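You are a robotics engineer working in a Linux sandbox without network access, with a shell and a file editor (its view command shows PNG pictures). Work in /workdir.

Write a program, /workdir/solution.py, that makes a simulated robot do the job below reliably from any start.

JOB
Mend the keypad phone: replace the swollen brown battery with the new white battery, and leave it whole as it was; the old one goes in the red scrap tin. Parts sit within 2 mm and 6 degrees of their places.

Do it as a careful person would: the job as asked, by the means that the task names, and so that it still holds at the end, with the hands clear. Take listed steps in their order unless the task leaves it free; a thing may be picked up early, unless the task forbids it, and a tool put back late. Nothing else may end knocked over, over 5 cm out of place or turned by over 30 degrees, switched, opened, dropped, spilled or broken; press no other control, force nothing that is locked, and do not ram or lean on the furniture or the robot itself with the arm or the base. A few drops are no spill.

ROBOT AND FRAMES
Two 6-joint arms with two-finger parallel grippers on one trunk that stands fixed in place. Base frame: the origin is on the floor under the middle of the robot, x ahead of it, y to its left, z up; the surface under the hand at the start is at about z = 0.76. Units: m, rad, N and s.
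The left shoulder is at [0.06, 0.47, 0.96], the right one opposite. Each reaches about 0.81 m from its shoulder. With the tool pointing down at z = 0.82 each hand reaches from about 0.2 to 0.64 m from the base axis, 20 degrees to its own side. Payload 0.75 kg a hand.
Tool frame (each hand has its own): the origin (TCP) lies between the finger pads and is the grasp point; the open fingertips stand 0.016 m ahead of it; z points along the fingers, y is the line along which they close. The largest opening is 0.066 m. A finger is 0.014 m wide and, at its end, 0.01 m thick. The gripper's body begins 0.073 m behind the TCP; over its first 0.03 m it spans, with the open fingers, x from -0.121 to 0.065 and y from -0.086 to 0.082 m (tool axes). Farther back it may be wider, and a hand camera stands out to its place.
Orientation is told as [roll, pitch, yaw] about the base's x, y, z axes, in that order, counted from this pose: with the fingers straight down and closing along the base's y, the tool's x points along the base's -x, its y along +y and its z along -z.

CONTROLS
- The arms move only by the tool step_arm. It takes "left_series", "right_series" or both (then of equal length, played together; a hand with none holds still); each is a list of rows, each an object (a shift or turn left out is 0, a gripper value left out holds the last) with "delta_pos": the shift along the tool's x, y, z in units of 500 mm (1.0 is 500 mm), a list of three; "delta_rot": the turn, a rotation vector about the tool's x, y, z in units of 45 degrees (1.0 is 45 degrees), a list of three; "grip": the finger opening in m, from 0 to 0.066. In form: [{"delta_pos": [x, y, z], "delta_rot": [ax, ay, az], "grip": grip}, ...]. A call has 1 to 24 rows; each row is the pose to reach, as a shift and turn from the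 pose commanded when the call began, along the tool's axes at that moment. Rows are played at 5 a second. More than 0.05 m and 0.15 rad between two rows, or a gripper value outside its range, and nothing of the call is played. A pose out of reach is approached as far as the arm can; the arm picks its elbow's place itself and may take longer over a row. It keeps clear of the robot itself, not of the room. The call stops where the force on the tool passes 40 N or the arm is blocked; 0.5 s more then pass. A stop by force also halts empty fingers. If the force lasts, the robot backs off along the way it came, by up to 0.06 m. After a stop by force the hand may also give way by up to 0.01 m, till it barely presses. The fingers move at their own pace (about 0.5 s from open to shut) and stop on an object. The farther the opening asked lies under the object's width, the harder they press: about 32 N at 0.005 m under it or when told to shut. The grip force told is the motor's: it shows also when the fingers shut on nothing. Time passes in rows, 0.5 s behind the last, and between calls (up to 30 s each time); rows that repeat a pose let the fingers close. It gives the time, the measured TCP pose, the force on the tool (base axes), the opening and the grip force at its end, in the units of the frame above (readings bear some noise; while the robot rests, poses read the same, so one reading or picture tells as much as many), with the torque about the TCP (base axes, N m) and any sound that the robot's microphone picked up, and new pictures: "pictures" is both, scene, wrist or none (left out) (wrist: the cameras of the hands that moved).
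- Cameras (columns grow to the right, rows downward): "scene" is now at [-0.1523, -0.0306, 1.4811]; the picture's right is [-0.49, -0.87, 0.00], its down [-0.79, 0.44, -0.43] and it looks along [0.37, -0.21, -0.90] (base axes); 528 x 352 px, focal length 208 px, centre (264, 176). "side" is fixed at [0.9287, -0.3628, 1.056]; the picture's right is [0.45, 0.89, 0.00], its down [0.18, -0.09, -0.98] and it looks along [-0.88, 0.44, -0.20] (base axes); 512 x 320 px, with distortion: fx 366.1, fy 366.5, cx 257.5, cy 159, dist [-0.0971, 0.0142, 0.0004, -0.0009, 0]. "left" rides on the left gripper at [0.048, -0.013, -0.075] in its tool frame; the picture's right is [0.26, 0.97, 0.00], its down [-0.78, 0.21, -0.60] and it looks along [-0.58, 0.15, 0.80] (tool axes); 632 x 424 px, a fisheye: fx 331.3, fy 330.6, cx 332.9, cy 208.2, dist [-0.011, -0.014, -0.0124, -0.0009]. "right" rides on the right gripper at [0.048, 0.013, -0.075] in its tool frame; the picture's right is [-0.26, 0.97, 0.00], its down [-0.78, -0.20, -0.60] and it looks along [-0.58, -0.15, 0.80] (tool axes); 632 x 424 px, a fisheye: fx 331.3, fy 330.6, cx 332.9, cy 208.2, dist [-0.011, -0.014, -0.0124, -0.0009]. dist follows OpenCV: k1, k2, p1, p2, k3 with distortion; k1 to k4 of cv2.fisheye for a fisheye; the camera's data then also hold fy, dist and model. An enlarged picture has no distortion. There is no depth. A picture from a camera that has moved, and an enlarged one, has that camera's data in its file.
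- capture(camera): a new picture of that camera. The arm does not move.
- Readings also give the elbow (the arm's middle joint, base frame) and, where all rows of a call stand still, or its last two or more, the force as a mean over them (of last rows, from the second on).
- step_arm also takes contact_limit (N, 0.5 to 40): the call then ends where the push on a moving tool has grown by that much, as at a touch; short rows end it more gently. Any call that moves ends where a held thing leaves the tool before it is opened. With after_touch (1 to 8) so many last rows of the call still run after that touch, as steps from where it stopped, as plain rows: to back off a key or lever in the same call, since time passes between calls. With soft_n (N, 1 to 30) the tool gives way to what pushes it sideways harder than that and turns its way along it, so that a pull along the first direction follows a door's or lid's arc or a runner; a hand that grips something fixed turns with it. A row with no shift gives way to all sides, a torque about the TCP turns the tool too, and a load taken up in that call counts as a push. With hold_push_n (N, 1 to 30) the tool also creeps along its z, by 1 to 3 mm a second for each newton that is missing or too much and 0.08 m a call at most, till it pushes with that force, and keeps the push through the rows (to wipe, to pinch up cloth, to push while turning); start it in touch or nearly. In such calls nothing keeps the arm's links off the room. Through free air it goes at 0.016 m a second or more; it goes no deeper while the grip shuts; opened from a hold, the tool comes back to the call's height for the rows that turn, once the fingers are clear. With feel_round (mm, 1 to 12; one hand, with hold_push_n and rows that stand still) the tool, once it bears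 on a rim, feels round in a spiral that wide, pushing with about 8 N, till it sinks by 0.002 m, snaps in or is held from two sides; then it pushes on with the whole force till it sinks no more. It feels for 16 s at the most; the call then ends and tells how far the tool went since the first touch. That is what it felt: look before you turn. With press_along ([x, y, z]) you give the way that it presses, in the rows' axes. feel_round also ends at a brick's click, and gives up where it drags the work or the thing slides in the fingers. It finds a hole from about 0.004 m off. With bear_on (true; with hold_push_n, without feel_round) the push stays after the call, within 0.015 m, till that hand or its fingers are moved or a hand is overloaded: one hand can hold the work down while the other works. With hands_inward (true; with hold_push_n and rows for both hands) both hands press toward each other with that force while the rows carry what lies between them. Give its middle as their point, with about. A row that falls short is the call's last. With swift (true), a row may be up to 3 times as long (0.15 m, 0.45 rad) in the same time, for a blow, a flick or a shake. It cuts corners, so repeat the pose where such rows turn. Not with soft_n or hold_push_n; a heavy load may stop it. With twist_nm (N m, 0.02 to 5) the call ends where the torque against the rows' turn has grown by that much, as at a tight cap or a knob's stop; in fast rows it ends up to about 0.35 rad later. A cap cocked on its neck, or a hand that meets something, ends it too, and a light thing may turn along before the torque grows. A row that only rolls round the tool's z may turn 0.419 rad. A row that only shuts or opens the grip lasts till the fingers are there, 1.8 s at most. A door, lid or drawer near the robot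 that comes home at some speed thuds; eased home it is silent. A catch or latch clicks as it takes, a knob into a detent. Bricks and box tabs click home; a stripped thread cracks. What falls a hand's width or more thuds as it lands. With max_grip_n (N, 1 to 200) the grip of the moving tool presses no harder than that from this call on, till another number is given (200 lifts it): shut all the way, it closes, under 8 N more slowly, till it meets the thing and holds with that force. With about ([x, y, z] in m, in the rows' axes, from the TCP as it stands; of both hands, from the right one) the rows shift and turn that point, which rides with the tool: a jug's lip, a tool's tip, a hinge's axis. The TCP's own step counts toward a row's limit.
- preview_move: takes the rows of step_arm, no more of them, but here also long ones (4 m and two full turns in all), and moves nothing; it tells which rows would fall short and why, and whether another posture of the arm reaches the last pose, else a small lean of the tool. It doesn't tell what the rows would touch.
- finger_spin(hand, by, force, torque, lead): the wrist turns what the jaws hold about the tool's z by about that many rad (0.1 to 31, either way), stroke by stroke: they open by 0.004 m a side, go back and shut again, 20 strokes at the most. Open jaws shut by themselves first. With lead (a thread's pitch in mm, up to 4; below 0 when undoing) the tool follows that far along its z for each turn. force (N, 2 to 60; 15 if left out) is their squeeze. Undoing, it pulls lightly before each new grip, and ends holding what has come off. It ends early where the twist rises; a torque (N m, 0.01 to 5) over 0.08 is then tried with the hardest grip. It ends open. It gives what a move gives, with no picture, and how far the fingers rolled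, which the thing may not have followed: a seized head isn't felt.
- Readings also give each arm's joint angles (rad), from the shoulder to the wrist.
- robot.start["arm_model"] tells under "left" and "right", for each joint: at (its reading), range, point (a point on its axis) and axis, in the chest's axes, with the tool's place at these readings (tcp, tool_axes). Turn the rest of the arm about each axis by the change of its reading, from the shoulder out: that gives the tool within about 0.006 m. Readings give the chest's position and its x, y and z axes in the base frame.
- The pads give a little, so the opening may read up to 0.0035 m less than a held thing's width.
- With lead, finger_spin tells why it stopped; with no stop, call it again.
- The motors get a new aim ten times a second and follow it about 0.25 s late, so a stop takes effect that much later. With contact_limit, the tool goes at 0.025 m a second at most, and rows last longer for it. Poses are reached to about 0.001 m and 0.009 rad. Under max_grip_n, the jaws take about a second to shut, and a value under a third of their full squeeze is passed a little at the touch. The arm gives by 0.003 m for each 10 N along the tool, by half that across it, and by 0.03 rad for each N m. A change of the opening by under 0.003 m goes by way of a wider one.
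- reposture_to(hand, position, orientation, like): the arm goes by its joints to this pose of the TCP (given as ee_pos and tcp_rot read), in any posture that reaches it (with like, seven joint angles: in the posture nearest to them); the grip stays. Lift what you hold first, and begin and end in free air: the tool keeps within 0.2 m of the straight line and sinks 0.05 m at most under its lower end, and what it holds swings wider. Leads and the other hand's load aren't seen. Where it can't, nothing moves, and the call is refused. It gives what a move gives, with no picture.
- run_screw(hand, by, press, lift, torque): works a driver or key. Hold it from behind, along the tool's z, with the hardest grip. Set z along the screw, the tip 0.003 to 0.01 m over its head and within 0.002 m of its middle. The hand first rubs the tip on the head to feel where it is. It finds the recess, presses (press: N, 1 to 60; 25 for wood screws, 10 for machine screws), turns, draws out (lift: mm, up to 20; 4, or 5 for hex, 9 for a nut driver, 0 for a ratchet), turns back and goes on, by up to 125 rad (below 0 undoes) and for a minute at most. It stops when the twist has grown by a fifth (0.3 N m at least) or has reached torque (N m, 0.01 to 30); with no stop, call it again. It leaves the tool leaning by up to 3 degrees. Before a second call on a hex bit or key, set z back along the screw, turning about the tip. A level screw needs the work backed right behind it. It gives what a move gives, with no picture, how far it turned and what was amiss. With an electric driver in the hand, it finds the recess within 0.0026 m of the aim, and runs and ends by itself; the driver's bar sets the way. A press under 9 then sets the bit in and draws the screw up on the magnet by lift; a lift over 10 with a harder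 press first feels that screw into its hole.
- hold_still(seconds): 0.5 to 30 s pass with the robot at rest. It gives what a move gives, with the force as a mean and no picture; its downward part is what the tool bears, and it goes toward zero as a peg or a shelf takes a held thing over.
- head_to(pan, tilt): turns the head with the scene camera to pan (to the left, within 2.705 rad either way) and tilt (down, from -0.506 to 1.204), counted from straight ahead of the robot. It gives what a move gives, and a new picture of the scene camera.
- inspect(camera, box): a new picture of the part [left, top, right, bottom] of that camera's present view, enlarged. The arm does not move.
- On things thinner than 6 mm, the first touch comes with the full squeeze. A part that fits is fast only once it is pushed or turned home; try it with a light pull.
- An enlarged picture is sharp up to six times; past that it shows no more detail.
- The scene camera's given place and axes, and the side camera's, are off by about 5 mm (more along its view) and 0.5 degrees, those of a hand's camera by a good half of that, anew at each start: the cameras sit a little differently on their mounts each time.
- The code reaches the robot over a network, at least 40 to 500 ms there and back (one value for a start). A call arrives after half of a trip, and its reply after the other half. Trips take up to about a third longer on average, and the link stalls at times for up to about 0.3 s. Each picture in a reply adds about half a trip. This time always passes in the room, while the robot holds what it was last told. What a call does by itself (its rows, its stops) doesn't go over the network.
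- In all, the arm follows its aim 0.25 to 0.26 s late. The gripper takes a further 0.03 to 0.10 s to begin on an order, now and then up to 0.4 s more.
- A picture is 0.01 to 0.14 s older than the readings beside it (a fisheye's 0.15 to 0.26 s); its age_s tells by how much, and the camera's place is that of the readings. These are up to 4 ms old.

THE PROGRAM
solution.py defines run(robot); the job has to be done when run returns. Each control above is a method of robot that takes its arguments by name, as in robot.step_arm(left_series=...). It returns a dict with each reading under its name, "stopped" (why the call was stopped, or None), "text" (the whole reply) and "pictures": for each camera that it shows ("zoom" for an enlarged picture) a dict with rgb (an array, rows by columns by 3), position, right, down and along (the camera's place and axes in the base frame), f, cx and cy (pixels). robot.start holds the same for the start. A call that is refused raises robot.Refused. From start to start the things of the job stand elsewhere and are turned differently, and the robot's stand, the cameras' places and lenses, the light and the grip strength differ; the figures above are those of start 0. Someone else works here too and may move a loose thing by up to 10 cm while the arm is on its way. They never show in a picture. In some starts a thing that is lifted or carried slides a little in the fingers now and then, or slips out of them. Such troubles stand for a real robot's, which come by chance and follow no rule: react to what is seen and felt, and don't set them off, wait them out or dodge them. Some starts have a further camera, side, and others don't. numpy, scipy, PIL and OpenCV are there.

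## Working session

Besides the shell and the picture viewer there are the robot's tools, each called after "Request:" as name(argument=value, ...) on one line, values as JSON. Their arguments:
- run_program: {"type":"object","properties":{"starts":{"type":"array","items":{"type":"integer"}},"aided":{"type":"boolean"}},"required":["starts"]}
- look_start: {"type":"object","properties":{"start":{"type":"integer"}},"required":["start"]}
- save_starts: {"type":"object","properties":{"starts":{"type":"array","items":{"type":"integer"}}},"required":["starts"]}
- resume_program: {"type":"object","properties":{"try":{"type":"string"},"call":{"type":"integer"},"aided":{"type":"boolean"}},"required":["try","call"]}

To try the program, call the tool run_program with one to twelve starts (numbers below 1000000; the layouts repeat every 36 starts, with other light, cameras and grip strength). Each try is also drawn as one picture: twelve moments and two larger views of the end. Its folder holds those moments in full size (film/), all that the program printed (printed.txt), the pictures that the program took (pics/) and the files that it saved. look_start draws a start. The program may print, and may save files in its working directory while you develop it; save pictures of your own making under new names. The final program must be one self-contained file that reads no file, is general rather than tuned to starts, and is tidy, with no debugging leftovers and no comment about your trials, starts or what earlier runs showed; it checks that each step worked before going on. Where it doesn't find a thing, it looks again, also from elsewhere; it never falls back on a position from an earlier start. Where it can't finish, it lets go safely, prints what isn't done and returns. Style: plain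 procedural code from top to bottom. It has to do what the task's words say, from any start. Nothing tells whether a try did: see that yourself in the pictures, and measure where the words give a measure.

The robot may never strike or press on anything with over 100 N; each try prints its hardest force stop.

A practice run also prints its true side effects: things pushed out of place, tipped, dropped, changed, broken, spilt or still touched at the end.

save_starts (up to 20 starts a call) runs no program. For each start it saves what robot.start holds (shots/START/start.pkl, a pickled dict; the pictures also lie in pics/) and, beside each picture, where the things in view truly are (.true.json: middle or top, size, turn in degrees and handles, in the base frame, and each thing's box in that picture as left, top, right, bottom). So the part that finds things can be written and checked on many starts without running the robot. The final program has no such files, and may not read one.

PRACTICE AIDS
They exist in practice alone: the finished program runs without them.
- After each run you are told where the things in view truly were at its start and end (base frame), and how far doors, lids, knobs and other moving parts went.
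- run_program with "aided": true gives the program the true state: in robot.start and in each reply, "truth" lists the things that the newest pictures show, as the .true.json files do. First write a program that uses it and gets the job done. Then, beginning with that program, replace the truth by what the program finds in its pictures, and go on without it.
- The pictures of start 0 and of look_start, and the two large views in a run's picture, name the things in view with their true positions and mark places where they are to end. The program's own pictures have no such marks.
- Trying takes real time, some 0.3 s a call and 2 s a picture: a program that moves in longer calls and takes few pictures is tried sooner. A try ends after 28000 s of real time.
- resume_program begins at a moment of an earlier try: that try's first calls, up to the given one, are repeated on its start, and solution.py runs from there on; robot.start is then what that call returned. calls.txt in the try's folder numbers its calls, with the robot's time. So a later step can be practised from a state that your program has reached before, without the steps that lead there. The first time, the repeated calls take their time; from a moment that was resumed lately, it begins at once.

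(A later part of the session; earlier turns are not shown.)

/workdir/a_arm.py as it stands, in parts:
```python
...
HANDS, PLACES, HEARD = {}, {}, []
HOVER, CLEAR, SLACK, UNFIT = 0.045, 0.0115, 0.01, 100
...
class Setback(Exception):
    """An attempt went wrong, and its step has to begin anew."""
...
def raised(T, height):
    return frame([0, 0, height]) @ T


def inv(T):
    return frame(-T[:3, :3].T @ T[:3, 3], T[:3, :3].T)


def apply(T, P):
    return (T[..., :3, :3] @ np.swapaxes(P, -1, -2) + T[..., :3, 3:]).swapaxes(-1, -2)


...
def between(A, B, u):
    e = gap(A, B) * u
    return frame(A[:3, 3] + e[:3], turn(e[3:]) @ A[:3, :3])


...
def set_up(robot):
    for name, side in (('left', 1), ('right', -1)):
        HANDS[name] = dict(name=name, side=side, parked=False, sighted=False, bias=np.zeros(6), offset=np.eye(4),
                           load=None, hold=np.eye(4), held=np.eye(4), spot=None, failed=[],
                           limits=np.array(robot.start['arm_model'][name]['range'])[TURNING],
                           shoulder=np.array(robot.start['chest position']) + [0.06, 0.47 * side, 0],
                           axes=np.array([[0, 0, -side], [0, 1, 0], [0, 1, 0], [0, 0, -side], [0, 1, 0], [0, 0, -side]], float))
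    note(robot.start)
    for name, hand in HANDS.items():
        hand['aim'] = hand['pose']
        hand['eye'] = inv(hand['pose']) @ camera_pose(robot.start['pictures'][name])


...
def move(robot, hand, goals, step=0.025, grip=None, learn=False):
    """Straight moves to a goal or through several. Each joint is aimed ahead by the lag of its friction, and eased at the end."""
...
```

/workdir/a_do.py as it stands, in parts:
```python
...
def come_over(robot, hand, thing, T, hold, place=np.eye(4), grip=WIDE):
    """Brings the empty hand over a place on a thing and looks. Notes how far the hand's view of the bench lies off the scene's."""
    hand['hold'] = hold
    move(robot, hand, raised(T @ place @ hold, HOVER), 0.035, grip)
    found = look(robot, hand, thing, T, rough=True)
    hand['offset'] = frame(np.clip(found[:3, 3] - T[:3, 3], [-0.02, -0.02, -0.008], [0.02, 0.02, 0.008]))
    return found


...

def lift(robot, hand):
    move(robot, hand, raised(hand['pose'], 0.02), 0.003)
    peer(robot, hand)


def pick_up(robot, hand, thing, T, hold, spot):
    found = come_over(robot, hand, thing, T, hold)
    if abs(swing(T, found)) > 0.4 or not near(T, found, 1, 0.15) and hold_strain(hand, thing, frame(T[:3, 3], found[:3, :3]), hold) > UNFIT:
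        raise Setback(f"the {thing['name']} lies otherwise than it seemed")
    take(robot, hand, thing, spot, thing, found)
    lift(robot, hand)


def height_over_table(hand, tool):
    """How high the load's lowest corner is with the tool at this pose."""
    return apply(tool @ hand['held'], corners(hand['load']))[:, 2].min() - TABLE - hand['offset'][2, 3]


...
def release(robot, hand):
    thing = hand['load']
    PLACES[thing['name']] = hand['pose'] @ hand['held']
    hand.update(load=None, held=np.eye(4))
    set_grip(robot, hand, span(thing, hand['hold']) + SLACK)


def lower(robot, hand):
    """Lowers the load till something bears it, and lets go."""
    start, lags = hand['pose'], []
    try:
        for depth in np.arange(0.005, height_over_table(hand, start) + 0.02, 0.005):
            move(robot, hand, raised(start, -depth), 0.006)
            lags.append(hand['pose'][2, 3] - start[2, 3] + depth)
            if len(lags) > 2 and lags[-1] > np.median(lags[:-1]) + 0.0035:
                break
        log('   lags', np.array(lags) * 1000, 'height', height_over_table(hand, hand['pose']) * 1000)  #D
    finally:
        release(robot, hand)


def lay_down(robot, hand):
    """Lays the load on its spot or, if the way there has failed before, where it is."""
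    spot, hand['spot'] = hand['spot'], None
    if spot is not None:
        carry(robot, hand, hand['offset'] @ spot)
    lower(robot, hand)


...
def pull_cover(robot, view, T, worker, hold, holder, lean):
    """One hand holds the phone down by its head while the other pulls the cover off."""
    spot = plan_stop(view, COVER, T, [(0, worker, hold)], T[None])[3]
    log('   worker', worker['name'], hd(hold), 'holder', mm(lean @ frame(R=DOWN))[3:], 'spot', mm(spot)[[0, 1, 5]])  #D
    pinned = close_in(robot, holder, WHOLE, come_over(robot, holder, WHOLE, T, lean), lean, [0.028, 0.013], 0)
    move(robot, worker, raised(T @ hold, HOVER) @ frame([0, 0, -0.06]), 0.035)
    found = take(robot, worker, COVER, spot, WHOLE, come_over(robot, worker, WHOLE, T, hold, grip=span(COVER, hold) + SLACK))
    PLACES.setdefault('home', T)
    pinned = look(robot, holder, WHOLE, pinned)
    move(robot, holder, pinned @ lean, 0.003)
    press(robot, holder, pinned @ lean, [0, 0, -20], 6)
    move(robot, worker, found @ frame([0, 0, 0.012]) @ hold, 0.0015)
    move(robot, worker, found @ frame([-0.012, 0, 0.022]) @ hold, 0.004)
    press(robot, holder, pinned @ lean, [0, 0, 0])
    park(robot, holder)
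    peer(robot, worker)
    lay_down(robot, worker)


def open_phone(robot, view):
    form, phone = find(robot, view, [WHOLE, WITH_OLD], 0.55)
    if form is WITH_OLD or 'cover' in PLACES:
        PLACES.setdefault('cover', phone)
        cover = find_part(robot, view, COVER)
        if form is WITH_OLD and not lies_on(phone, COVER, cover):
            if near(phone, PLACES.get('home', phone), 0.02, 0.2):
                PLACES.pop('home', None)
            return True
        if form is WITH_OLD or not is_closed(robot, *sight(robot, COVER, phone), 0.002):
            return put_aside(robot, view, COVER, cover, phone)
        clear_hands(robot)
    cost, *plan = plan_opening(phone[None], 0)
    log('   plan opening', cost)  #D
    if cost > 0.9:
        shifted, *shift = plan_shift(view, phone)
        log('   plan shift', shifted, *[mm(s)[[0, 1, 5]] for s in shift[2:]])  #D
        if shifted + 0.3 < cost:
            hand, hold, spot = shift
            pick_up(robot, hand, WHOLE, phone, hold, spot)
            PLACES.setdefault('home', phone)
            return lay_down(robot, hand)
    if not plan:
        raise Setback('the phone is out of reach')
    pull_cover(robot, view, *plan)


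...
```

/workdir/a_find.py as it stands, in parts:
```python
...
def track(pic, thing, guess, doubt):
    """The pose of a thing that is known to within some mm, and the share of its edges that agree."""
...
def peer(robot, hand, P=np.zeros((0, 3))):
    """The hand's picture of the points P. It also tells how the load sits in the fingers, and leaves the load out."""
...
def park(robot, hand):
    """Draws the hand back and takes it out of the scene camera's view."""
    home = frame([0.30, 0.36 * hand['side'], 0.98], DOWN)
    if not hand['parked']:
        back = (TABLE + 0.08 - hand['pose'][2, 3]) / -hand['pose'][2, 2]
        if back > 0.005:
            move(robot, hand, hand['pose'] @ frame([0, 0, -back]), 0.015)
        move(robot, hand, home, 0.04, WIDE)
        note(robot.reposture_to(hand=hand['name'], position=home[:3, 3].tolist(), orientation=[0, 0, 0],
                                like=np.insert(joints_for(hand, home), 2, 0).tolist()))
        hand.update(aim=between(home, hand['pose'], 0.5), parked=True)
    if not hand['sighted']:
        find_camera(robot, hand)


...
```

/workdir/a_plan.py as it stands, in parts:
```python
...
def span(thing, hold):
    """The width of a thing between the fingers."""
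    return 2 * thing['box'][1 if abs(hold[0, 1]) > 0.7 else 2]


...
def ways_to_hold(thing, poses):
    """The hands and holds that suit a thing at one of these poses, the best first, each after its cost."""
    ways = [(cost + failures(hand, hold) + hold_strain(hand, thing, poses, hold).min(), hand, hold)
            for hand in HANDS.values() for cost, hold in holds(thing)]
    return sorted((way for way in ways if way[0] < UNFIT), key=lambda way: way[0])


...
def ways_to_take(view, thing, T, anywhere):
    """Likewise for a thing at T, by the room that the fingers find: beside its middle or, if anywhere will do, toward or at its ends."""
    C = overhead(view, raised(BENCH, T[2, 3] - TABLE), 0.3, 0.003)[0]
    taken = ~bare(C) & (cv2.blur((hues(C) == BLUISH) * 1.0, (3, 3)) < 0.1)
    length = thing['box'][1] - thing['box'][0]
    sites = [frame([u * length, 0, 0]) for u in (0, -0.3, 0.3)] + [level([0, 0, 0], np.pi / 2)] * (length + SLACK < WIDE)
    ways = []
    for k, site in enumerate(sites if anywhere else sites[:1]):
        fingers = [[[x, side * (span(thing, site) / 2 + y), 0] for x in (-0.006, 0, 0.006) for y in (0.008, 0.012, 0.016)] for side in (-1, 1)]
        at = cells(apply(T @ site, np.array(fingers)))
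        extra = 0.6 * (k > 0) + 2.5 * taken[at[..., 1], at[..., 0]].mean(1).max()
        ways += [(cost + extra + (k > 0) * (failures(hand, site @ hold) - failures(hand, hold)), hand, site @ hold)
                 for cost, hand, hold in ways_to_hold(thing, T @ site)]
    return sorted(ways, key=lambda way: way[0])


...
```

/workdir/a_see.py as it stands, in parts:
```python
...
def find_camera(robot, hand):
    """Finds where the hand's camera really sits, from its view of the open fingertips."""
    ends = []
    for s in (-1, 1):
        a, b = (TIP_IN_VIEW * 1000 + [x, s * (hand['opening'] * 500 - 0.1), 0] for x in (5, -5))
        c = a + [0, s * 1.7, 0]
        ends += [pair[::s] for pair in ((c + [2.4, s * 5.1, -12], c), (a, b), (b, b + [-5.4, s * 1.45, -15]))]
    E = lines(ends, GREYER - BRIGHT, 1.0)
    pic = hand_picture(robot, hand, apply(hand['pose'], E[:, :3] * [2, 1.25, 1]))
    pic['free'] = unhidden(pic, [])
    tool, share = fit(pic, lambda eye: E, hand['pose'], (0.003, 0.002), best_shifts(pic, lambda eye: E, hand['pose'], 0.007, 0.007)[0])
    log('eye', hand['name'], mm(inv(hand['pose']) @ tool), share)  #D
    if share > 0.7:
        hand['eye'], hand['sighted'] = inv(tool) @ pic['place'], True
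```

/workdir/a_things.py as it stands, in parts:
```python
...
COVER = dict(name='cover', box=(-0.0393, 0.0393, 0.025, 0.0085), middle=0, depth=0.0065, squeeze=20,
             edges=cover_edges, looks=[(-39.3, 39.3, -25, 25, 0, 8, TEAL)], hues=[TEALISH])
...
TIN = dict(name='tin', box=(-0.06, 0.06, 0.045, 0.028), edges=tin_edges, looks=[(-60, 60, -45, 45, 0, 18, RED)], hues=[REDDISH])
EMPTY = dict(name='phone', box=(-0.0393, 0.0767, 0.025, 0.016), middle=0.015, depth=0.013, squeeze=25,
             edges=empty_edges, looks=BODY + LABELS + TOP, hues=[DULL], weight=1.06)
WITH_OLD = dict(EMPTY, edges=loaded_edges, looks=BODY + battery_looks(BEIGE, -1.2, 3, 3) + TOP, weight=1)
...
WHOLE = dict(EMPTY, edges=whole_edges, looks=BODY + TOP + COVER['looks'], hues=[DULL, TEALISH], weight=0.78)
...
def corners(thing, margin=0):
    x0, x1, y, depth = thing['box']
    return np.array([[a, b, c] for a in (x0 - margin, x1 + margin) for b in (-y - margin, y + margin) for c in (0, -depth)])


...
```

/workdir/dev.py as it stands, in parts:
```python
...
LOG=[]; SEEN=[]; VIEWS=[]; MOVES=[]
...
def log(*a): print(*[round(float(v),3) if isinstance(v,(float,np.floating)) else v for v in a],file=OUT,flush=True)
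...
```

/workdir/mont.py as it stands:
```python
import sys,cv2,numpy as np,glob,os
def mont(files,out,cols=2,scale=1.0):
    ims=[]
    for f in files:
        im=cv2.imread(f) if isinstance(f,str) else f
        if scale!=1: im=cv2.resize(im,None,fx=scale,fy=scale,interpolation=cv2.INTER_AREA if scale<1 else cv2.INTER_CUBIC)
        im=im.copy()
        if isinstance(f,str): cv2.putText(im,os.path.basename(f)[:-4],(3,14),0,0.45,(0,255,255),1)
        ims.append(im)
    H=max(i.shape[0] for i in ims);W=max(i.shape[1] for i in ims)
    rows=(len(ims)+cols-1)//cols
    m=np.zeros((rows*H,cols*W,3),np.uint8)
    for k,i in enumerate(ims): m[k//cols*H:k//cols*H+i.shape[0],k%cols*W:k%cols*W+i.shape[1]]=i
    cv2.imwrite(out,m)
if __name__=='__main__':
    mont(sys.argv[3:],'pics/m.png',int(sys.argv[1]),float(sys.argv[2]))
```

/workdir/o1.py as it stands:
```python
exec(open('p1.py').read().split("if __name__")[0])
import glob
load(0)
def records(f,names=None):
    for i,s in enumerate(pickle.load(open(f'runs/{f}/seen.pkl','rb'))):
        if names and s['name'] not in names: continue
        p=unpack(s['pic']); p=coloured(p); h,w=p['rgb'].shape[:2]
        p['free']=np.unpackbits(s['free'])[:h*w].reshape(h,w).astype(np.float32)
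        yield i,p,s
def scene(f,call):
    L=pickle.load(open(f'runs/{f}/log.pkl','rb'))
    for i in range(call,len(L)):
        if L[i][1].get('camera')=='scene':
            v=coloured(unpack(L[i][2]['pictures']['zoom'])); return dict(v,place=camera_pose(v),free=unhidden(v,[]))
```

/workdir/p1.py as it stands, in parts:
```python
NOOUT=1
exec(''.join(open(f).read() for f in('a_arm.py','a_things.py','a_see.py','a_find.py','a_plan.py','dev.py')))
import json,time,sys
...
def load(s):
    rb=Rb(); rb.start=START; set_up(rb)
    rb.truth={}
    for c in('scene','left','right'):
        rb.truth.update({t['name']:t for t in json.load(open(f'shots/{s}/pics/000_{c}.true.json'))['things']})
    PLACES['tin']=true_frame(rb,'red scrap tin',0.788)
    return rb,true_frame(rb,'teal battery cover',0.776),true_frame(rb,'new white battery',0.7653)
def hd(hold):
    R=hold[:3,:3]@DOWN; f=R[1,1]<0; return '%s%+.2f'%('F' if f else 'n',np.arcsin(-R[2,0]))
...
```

```bash
cd /workdir; grep -h "^eye" runs/03[3-6]*/out.txt | awk '{print $NF}' | sort -n | uniq -c | awk '{printf "%s×%s ", $2,$1}'; echo; grep -h "lags" runs/03[4-6]*/out.txt | awk '{printf "%.0f\n", $NF}' | sort -n | uniq -c | awk '{printf "%s×%s ", $2,$1}'; echo; ls runs/036_start23/pics | head -12 | tr '\n' ' '; a=$(grep -n "open_phone call 29" runs/036_start27/out.txt | cut -d: -f1); sed -n "$a,+32p" runs/036_start27/out.txt | grep -v "spy\|truth [rn]" | cut -c1-110
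```

```text
0.655×10 0.7×1 0.702×1 0.75×1 0.81×3 0.821×1 0.869×1 0.905×1 0.917×1 0.929×1 0.964×1 0.976×3 0.988×3 1.0×43 
-9×1 -6×1 -5×1 -4×3 -3×6 -2×6 -1×10 -0×6 0×7 1×12 2×7 3×8 4×13 5×2 6×2 10×1 11×1 13×1 14×3 15×2 18×2 23×1 26×1 29×1 
000_left.json 000_left.png 000_right.json 000_right.png 000_scene.json 000_scene.png 000_side.json 000_side.png 003_zoom.json 003_zoom.png 007_zoom.json 007_zoom.png open_phone call 29
      truth black keypad phone [0.44, -0.01, 0.768] 70.0 0
      truth teal battery cover [0.434, -0.028, 0.772] 70.0 0
   plan opening 0.36
   worker right F+0.45 holder [-18.2   31.53 -29.  ] spot [305.   -60.   115.49]
   seen 5 call 36 WHOLE 0.775 d [ -2.79  14.28 -11.93  -0.42  -3.93  -2.5 ]
   seen 6 call 38 WHOLE 1.0 d [-2.06 -0.3   0.75 -0.05  0.33 -0.26]
   close left 0.028 [ 0.76  2.2   1.41  0.59 -0.09  0.09]
   seen 7 call 40 WHOLE 0.988 d [-1.15  0.76 -1.01  0.01  0.03 -0.12]
   close left 0.013 [1.49 1.84 1.66 0.11 0.03 0.51]
   seen 8 call 43 WHOLE 0.649 d [ 2.21  5.41  7.77  1.66 -1.67 -3.01]
   seen 9 call 45 WHOLE 0.847 d [-1.43 -0.58 -0.51 -0.12 -0.1  -0.08]
   close right 0.028 [ 1.55  4.58  5.15  0.24 -0.15  0.38]
   seen 10 call 47 WHOLE 0.954 d [-0.84 -1.43 -0.82 -0.24 -0.35 -0.18]
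   close right 0.014 [-1.1   0.46  3.08 -0.08  0.22  0.02]
   seen 11 call 49 WHOLE 0.959 d [-1.68 -0.25 -0.43 -0.15  0.09 -0.  ]
   close right 0 [ 1.21  2.18  2.45  0.2  -0.21  0.13]
   seen 12 call 51 WHOLE 0.942 d [ 1.11  0.38  0.65 -0.04 -0.28 -0.  ]
   close right (0.016, 0) [-0.82  0.02 -2.42 -0.49  0.35 -0.02]
   seen 13 call 53 WHOLE 0.945 d [ 0.7   0.21  0.61 -0.17 -0.11  0.09]
   close right (0.016, 0) [ 2.16  4.01  6.11  0.73 -0.56 -0.19]
SETBACK the fingers do not get down to the cover
open_phone call 53
      truth black keypad phone [0.44, -0.01, 0.768] 70.0 0
```

```bash
cd /workdir; cat > lw.py <<'E'
import pickle,sys,numpy as np,re
N={'phone':('black keypad phone',768),'cover':('teal battery cover',764),'new battery':('new white battery',763),'old battery':('swollen brown battery',767)}
for f in sys.argv[1:]:
    L=pickle.load(open(f'runs/{f}/log.pkl','rb')); T={}; H=[]
    for n,k,o,c in L:
        for t in o.get('truth',[]): T[t['name']]=t
        H.append(dict(T))
    for i in range(2,len(L)):
        for h,v in L[i][3].items():
            b=L[i-1][3].get(h)
            if b and b['load'] and not v['load']:
                nm,z=N[b['load']]; d=H[i-1][nm]['centre'][2]*1000-H[i][nm]['centre'][2]*1000
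                if d>4.5:
                    j=i-1; zs=[]
                    while L[j][0]=='step_arm' and len(zs)<6: zs.append(H[j][nm]['centre'][2]*1000-z); j-=1
                    print(f,i,h,b['load'],'fell %.0f'%d,'z',np.round(zs[::-1]),'q',np.round(b['q'],2),'bias',np.round(b['bias']*1000))
E
python3 lw.py $(cd runs; ls -d 034* 035* 036*); grep "lags" runs/03[4-6]*/out.txt | awk '$NF>8' | sed 's/runs.//; s/.out.txt://'
```

```text
034_start12 29 right phone fell 14 z [34. 34. 29. 20. 13. 14.] q [ 0.92  1.    0.84 -0.    1.31 -0.28] bias [ 2. -2. -6.  0. -4.  3.]
034_start12 70 right cover fell 5 z [25. 21. 13. 13.  5.  5.] q [0.66 0.9  1.12 0.36 0.77 2.34] bias [ 3.  5. -8. -2. -4.  6.]
034_start4 71 right cover fell 15 z [29. 26. 23. 15. 15.] q [1.11 0.89 1.12 0.32 0.76 2.44] bias [ 1.  0.  5.  4. -7. -4.]
034_start4 160 right phone fell 20 z [43. 35. 35. 26. 20. 20.] q [ 0.93  0.87  1.07 -0.13  1.12  0.97] bias [  2.  -4.  14.   6. -15.  -3.]
035_start14 77 left cover fell 6 z [28. 21. 17. 12.  7.  6.] q [1.   0.92 1.07 0.31 0.79 2.44] bias [-1.  2. -9. -3. 11.  7.]
035_start14 134 left new battery fell 8 z [31. 23. 17. 13.  8.  8.] q [0.62 0.99 0.9  0.3  1.34 1.25] bias [-1.  1.  8.  2. -6. -2.]
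035_start14 258 left phone fell 11 z [25. 18. 10. 11.] q [ 0.91  1.02  0.91 -0.14  0.64  0.25] bias [  1.   5.   5.  16.  -7. -11.]
035_start8 245 left phone fell 23 z [41. 33. 33. 22. 23.] q [ 1.07  0.83  1.15 -0.08  1.04  0.58] bias [  2.   4.   0.   4. -10.   1.]
036_start19 227 right phone fell 7 z [27. 23. 18. 14.  8.  7.] q [ 1.05  0.92  1.03 -0.27  1.02  1.  ] bias [  4.   1.  10.   5. -10.  -2.]
036_start20 24 right phone fell 29 z [42. 36. 29. 29.] q [ 1.01  0.86  1.07 -0.16  1.22  1.56] bias [ 1. -4. -8.  0.  3. -1.]
036_start23 54 right phone fell 23 z [39. 25. 25. 23.] q [ 0.71  0.74  1.36  0.3   0.91 -1.13] bias [  3.  12.   6.  -4. -12.   9.]
036_start23 133 right phone fell 17 z [42. 31. 30. 22. 16. 17.] q [ 0.66  0.78  1.32  0.31  0.93 -1.21] bias [  4.   6.   6.  -1. -14.  -2.]
036_start25 223 left phone fell 14 z [25. 19. 16. 14.] q [ 0.89  0.86  1.13 -0.04  0.86  0.11] bias [ -0.  -5.  17.   6. -16.  -6.]
036_start27 239 right phone fell 30 z [45. 37. 29. 30.] q [ 0.93  0.84  1.13 -0.28  1.02  1.06] bias [ 3. 11. -7.  2. -7.  2.]
036_start28 249 right phone fell 9 z [33. 25. 23. 16. 11.  9.] q [ 0.95  0.81  1.22 -0.12  1.01  0.8 ] bias [  1.  -6.  13.   2. -12.   2.]
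034_start12   lags [-2.3   3.28  2.54 -1.6  -3.56  2.89] height 13.554
034_start4   lags [1.54 2.93 0.24 5.05] height 14.23
034_start4   lags [-2.79  1.8  -1.92 -3.19  1.87] height 18.079
035_start14   lags [-2.21 -5.47  0.67] height 10.195
035_start8   lags [-3.16  2.16 -3.39  1.87] height 23.063
036_start17   lags [ 0.85 -0.09  1.28  6.33] height 12.96
036_start19   lags [-1.39  0.06 -0.33  0.24 -0.31  3.81] height 14.652
036_start20   lags [-0.81 -2.37  2.68] height 28.648
036_start23   lags [-8.75 -3.48  0.02] height 18.013
036_start23   lags [-4.87 -1.46 -4.07 -4.46  1.14] height 13.994
036_start25   lags [-1.18 -0.14  3.  ] height 15.197
036_start27   lags [-2.33 -4.88 -0.03] height 26.467
036_start28   lags [ 1.13 -1.45  2.05 -0.96 -0.71  3.01] height 11.286
```

```bash
cd /workdir; export OMP_NUM_THREADS=1; cat > v9.py <<'E'
exec(open('o1.py').read())
import os
ims=[]
for f in sorted(os.listdir('runs')):
    if f[:3] not in('034','035','036'): continue
    E=[l.split()[-1] for l in open(f'runs/{f}/out.txt') if l.startswith('eye')][:2]
    for k,n in enumerate(('003','006')):
        if float(E[k])<0.83:
            zs=sorted(x for x in os.listdir(f'runs/{f}/pics') if x.endswith('zoom.png'))
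            ims.append(f'runs/{f}/pics/'+zs[k]); print(ims[-1],E[k])
os.system('python3 mont.py 4 0.6 '+' '.join(ims[:4]))
E
python3 v9.py
```

```text
runs/035_start10/pics/007_zoom.png 0.75
runs/035_start7/pics/007_zoom.png 0.702
runs/036_start19/pics/007_zoom.png 0.81
runs/036_start20/pics/007_zoom.png 0.821
runs/036_start22/pics/007_zoom.png 0.81
runs/036_start23/pics/007_zoom.png 0.655
runs/036_start24/pics/007_zoom.png 0.81
```

View /workdir/pics/m.png

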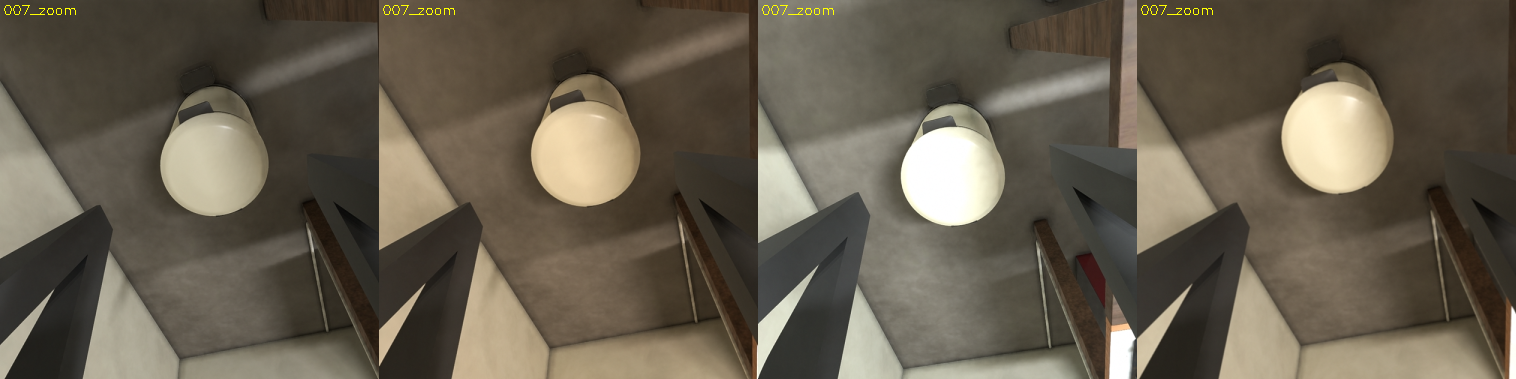

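```bash
cd /workdir; export OMP_NUM_THREADS=1; mkdir -p old/v4; cp a_*.py old/v4/; python3 - <<'E'
def sub(f,a,b,n=1):
    s=open(f).read(); assert s.count(a)==n,(f,a,s.count(a)); open(f,'w').write(s.replace(a,b))
sub('a_arm.py','sighted=False','sighted=0.5')
sub('a_see.py','''    """Finds where the hand's camera really sits, from its view of the open fingertips."""
''','''    """Finds where the hand's camera really sits, from its view of the open fingertips, unless it has had a clear one."""
    if hand['sighted'] > 0.9:
        return
''')
sub('a_see.py','''    if share > 0.7:
        hand['eye'], hand['sighted'] = inv(tool) @ pic['place'], True''','''    if share > hand['sighted']:
        hand['eye'], hand['sighted'] = inv(tool) @ pic['place'], share''')
sub('a_find.py','''        hand.update(aim=between(home, hand['pose'], 0.5), parked=True)
    if not hand['sighted']:
        find_camera(robot, hand)
''','''        hand.update(aim=between(home, hand['pose'], 0.5), parked=True)
        find_camera(robot, hand)
''')
sub('a_do.py','''    move(robot, hand, raised(T @ place @ hold, HOVER), 0.035, grip)
''','''    move(robot, hand, raised(T @ place @ hold, HOVER), 0.035, grip)
    find_camera(robot, hand)
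''')
sub('a_things.py','middle=0.015, depth=0.013, squeeze=25','middle=0.05, depth=0.012, squeeze=30')
sub('a_plan.py',"fingers = [[[x, side * (span(thing, site) / 2 + y), 0] for x in (-0.006, 0, 0.006) for y in (0.008, 0.012, 0.016)] for side in (-1, 1)]",
"fingers = [[[thing['middle'] + x, side * (span(thing, site) / 2 + y), 0] for x in (-0.006, 0, 0.006) for y in (0.008, 0.012, 0.016)]\n                   for side in (-1, 1)]")
s=open('a_do.py').read()
a=s.index('def lower('); b=s.index('def lay_down')
s=s[:a]+'''def lower(robot, hand):
    """Lowers the load till the soft arm is held up by what bears it, eases off and lets go."""
    landed = raised(hand['pose'], -height_over_table(hand, hand['pose']))
    try:
        for depth in (0.008, 0.014, 0.02):
            move(robot, hand, raised(landed, -depth), 0.004)
            log('   lag', depth, 1000 * (hand['pose'][2, 3] - landed[2, 3] + depth), LOG[-1][2][hand['name'] + '_contact_force'])  #D
            if hand['pose'][2, 3] - landed[2, 3] + depth > 0.006:
                break
        move(robot, hand, hand['pose'])
    finally:
        release(robot, hand)


'''+s[b:]
a=s.index('def lift('); b=s.index('def pick_up')
s=s[:a]+'''def check_load(robot, hand):
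    """Looks at what was lifted, and makes sure that the phone has not come along with its cover."""
    if hand['load'] is not COVER:
        return peer(robot, hand)
    pic = peer(robot, hand, apply(hand['pose'] @ hand['held'], corners(WHOLE)))
    if track(pic, dict(edges=head_edges), hand['pose'] @ hand['held'], (0.002, 0.02))[1] > 0.8:
        hand['spot'] = None
        raise Setback('the phone hangs on its cover')


def lift(robot, hand):
    move(robot, hand, raised(hand['pose'], 0.02), 0.003)
    check_load(robot, hand)


'''+s[b:]
open('a_do.py','w').write(s)
sub('a_do.py','''    peer(robot, worker)
    lay_down(robot, worker)''','''    check_load(robot, worker)
    lay_down(robot, worker)''')
sub('a_do.py',"if form is WITH_OLD or 'cover' in PLACES:","if form is WITH_OLD or 'cover' in PLACES or any(hand['failed'] for hand in HANDS.values()):")
E
./mk.sh; cat > p3.py <<'E'
from p1 import *
for s in range(36):
    rb,P,N=load(s); W=ways_to_hold(WHOLE,P); print(s,'%.2f %s %s'%(W[0][0],W[0][1]['name'][0],hd(W[0][2])) if W else 'NONE',len(W),end=' | ')
E
python3 p3.py
```

```text
0 0.16 r n-0.15 16 | 1 0.02 l n-0.15 11 | 2 0.09 r n-0.30 10 | 3 0.63 r n-0.30 9 | 4 0.14 r n-0.30 10 | 5 0.06 r n-0.15 11 | 6 0.32 r n-0.00 15 | 7 0.17 l n-0.00 20 | 8 0.05 r n-0.15 25 | 9 0.02 r n-0.15 16 | 10 0.03 r n-0.15 24 | 11 0.17 r n-0.30 14 | 12 0.01 r n-0.00 7 | 13 0.41 l n-0.45 5 | 14 NONE 0 | 15 0.03 l n-0.15 18 | 16 0.21 r n-0.45 5 | 17 0.02 r n-0.15 11 | 18 0.03 r n-0.15 22 | 19 0.25 l n-0.30 14 | 20 0.03 r n-0.00 24 | 21 0.08 l n-0.15 14 | 22 0.05 r n-0.15 18 | 23 0.02 r n-0.15 11 | 24 0.03 l n-0.15 11 | 25 0.24 l n-0.45 4 | 26 0.29 r n-0.45 5 | 27 0.21 r n-0.30 7 | 28 0.09 r n-0.30 12 | 29 0.09 r n-0.30 6 | 30 0.02 r n-0.15 22 | 31 0.03 r n-0.15 11 | 32 0.00 r n-0.00 23 |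 33 0.51 r n-0.00 16 | 34 0.04 r n-0.15 22 | 35 0.29 l n-0.45 6 | 
```

```bash
cd /workdir && ls && wc -l a_*.py dev.py && cat mk.sh && cat a_arm.py
```

```text
__pycache__
a_arm.py
a_do.py
a_find.py
a_plan.py
a_see.py
a_things.py
allviews.pkl
ba.pkl
core.py
dev.py
e20.py
e21.py
e22.py
e23.py
e24.py
ev.py
j1.py
j2.py
j3.py
j4.py
j5.py
j6.py
ld.py
lg.py
lw.py
mk.sh
mke.sh
mont.py
ms1.py
o1.py
old
ot.sh
p1.py
p2.py
p3.py
par.pkl
pics
plan1.py
pp.py
rs.py
runs
shots
sm.sh
solution.py
st.py
start0
t1.py
t2.py
t3.py
t4.py
t5.py
t6.py
tab.py
v1.py
v2.py
v2a.txt
v2b.txt
v3.py
v4.py
v5.py
v6.py
v7.py
v8.py
v9.py
vis.py
vm.py
  203 a_arm.py
  324 a_do.py
  154 a_find.py
  194 a_plan.py
  200 a_see.py
  145 a_things.py
   52 dev.py
 1272 total
#!/bin/sh
cd /workdir; cat a_arm.py a_things.py a_see.py a_find.py a_plan.py a_do.py dev.py > solution.py; python3 -m py_compile solution.py
import numpy as np
import cv2

TABLE = 0.76
DOWN = np.diag([-1.0, 1.0, -1.0])
HANDS, PLACES, HEARD = {}, {}, []
HOVER, CLEAR, SLACK, UNFIT = 0.045, 0.0115, 0.01, 100

# The arm: its turning joints, the link behind each, and how soft and sticky they are.
TURNING = [0, 1, 3, 4, 5, 6]
LINKS = np.array([[0, 0, 0], [0.0596, 0, 0.3], [0, 0, 0.3], [0, 0, 0], [0, 0, 0], [0, 0, 0.1997]])
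STIFFNESS = np.array([160.0, 200.0, 300.0, 100.0, 100.0, 16.0])
DEAD_BAND = np.array([0.003, 0.02, 0.0065, 0.0035, 0.0036, 0.004])
LEAST_TURN = np.array([0.0015, 0.002, 0.003, 0.004, 0.004, 0.006])
SAG = np.array([0, 0.047, 0, 0.06, 0.04, 0])
TIP, TIP_IN_VIEW = np.array([0, 0, 0.016]), np.array([0.0035, 0, 0.016])
WIDE = 0.066


class Setback(Exception):
    """An attempt went wrong, and its step has to begin anew."""


# ---------------------------------------------------------------- frames

def turn(v):
    return cv2.Rodrigues(np.asarray(v, float))[0]


def turn_of(R):
    v = np.array([R[2, 1] - R[1, 2], R[0, 2] - R[2, 0], R[1, 0] - R[0, 1]]) / 2
    s, c = np.linalg.norm(v), (np.trace(R) - 1) / 2
    return v * np.arctan2(s, c) / s if s > 1e-7 else cv2.Rodrigues(R)[0].ravel()


def frame(p=(0, 0, 0), R=np.eye(3)):
    T = np.eye(4)
    T[:3, :3], T[:3, 3] = R, p
    return T


def level(p, yaw):
    """A level pose, or one for each of many yaws."""
    T, c, s = np.zeros(np.shape(yaw) + (4, 4)) + np.eye(4), np.cos(yaw), np.sin(yaw)
    T[..., 0, 0], T[..., 0, 1], T[..., 1, 0], T[..., 1, 1], T[..., :3, 3] = c, -s, s, c, p
    return T


def heading(T):
    return np.arctan2(T[..., 1, 0], T[..., 0, 0])


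def swing(A, B):
    """The shortest turn about the upright from one pose to another."""
    return (heading(B) - heading(A) + np.pi) % (2 * np.pi) - np.pi


def raised(T, height):
    return frame([0, 0, height]) @ T


def inv(T):
    return frame(-T[:3, :3].T @ T[:3, 3], T[:3, :3].T)


def apply(T, P):
    return (T[..., :3, :3] @ np.swapaxes(P, -1, -2) + T[..., :3, 3:]).swapaxes(-1, -2)


def gap(A, B):
    return np.r_[B[:3, 3] - A[:3, 3], turn_of(B[:3, :3] @ A[:3, :3].T)]


def near(A, B, distance, angle):
    e = gap(A, B)
    return np.linalg.norm(e[:3]) < distance and np.linalg.norm(e[3:]) < angle


def between(A, B, u):
    e = gap(A, B) * u
    return frame(A[:3, 3] + e[:3], turn(e[3:]) @ A[:3, :3])


def camera_pose(pic):
    u, _, v = np.linalg.svd(np.array([pic['right'], pic['down'], pic['along']]).T)
    return frame(pic['position'], u @ v)


# ---------------------------------------------------------------- the arms

def forward(hand, q):
    """The tool's pose at these joint angles, with each joint's axis and place."""
    R, p, axes, points = np.eye(3), hand['shoulder'], [], []
    for axis, angle, link in zip(hand['axes'], q, LINKS):
        axes.append(R @ axis)
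        points.append(p)
        R = R @ turn(axis * angle)
        p = p + R @ link
    return frame(p, R), np.array(axes), np.array(points)


def joints_for(hand, T):
    """The joint angles for a pose, or for each of many."""
    upper, fore, kink = np.linalg.norm(LINKS[1]), LINKS[2, 2], np.arctan2(LINKS[1, 0], LINKS[1, 2])
    x, y, z = np.moveaxis(T[..., :3, 3] - T[..., :3, :3] @ LINKS[5] - hand['shoulder'], -1, 0)
    bend = np.arccos(np.clip((x * x + y * y + z * z - upper ** 2 - fore ** 2) / (2 * upper * fore), -1, 0.98))
    way = np.arctan2(y, x)
    dip = np.arctan2(np.hypot(x, y), z) - np.arctan2(fore * np.sin(bend), upper + fore * np.cos(bend))
    a, b, c, d = np.cos(way), np.sin(way), np.cos(dip + bend), np.sin(dip + bend)
    M = np.moveaxis([[c * a, c * b, -d], [-b, a, 0 * a], [d * a, d * b, c]], (0, 1), (-2, -1)) @ T[..., :3, :3]
    s = hand['axes'][0, 2]
    return np.stack([s * way, dip - kink, bend + kink, s * np.arctan2(M[..., 1, 2], M[..., 0, 2]),
                     np.arccos(np.clip(M[..., 2, 2], -1, 1)), s * np.arctan2(M[..., 2, 1], -M[..., 2, 0])], -1)


def leeway(hand, q):
    """How far the joints are from their limits, and the elbow from being stretched."""
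    return np.minimum(np.minimum(q - hand['limits'][:, 0], hand['limits'][:, 1] - q).min(-1), q[..., 2] - 0.42)


def aim_for(hand, q, ahead=0):
    """The pose to command so that the soft joints come to these angles under the arm's own weight."""
    T, axes, points = forward(hand, q)
    return forward(hand, q + hand['bias'] + SAG * np.cross(axes, T[:3, 3] - points)[:, 2] + ahead)[0]


def note(reply):
    for name, hand in HANDS.items():
        hand['q'] = np.array(reply[name + '_joint angles'])[TURNING]
        hand['pose'] = forward(hand, hand['q'])[0]
        hand['opening'] = reply[name + '_opening']
    HEARD.append(str(reply.get('heard') or ''))
    return reply


def set_up(robot):
    for name, side in (('left', 1), ('right', -1)):
        HANDS[name] = dict(name=name, side=side, parked=False, sighted=0.5, bias=np.zeros(6), offset=np.eye(4),
                           load=None, hold=np.eye(4), held=np.eye(4), spot=None, failed=[],
                           limits=np.array(robot.start['arm_model'][name]['range'])[TURNING],
                           shoulder=np.array(robot.start['chest position']) + [0.06, 0.47 * side, 0],
                           axes=np.array([[0, 0, -side], [0, 1, 0], [0, 1, 0], [0, 0, -side], [0, 1, 0], [0, 0, -side]], float))
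    note(robot.start)
    for name, hand in HANDS.items():
        hand['aim'] = hand['pose']
        hand['eye'] = inv(hand['pose']) @ camera_pose(robot.start['pictures'][name])


def play(robot, hand, aims, grip=None, **options):
    """Sends the poses as rows, with more between them where they lie far apart."""
    path, hand['parked'] = [hand['aim']], False
    for T in aims:
        start = path[-1]
        e = gap(start, T)
        n = int(max(np.linalg.norm(e[:3]) / 0.045, np.linalg.norm(e[3:]) / 0.14)) + 1
        path += [between(start, T, (k + 1) / n) for k in range(n)]
    for first in range(1, len(path), 24):
        rows = []
        for T in path[first:first + 24]:
            d = inv(hand['aim']) @ T
            rows.append({'delta_pos': (d[:3, 3] / 0.5).tolist(), 'delta_rot': (turn_of(d[:3, :3]) / (np.pi / 4)).tolist()})
            if grip is not None:
                rows[-1]['grip'] = float(grip)
        reply = note(robot.step_arm(**{hand['name'] + '_series': rows}, **options))
        hand['aim'] = T
        if reply['stopped'] or 'as far as' in reply['text']:
            hand['aim'] = hand['pose']
            raise Setback(f"the {hand['name']} arm stopped short: {reply['stopped'] or 'out of reach'}")
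    return reply


def move(robot, hand, goals, step=0.025, grip=None, learn=False):
    """Straight moves to a goal or through several. Each joint is aimed ahead by the lag of its friction, and eased at the end."""
    aims, start, q = [], hand['pose'], hand['q']
    for goal in np.reshape(goals, (-1, 4, 4)):
        first, last = q, joints_for(hand, goal)
        n = int(max(np.linalg.norm(gap(start, goal)[:3]) / step, np.abs(last - first).max() / min(0.12, step * 8))) + 1
        way = np.array([between(start, goal, u) for u in np.linspace(0, 1, n + 1)])
        if not hand['load'] or np.abs(np.diff(joints_for(hand, way), axis=0)).max() > 0.6:
            way[:, :3, :3] = [forward(hand, angles)[0][:3, :3] for angles in np.linspace(first, last, n + 1)]
        for T in way[1:]:
            q, before = joints_for(hand, T), q
            aims.append(aim_for(hand, q, DEAD_BAND * np.clip((q - before) * n / LEAST_TURN, -1, 1)))
        aims.append(aims[-1])
        start = goal
    reply = play(robot, hand, aims + [aims[-1], aim_for(hand, q)], grip)
    MOVES.append((hand['name'], len(LOG) - 1, learn, first, q, hand['q'], hand['bias']))  #D
    if learn:
        hand['bias'] = hand['bias'] + 0.65 * (np.abs(q - first) > LEAST_TURN) * np.clip(q - hand['q'], -0.02, 0.02)
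    return reply


def set_grip(robot, hand, opening, **options):
    return play(robot, hand, [hand['aim']] * 3, opening, **options)


def press(robot, hand, pose, force, rows=4):
    """Leans the aim so far beyond the pose that the fingertips press with this force."""
    q = joints_for(hand, pose)
    _, axes, points = forward(hand, q)
    give = np.cross(axes, apply(pose, TIP[None]) - points) @ force / STIFFNESS
    aim = aim_for(hand, q, give + np.clip(give, -DEAD_BAND, DEAD_BAND))
    return play(robot, hand, [between(hand['aim'], aim, (k + 1) / rows) for k in range(rows)])
```

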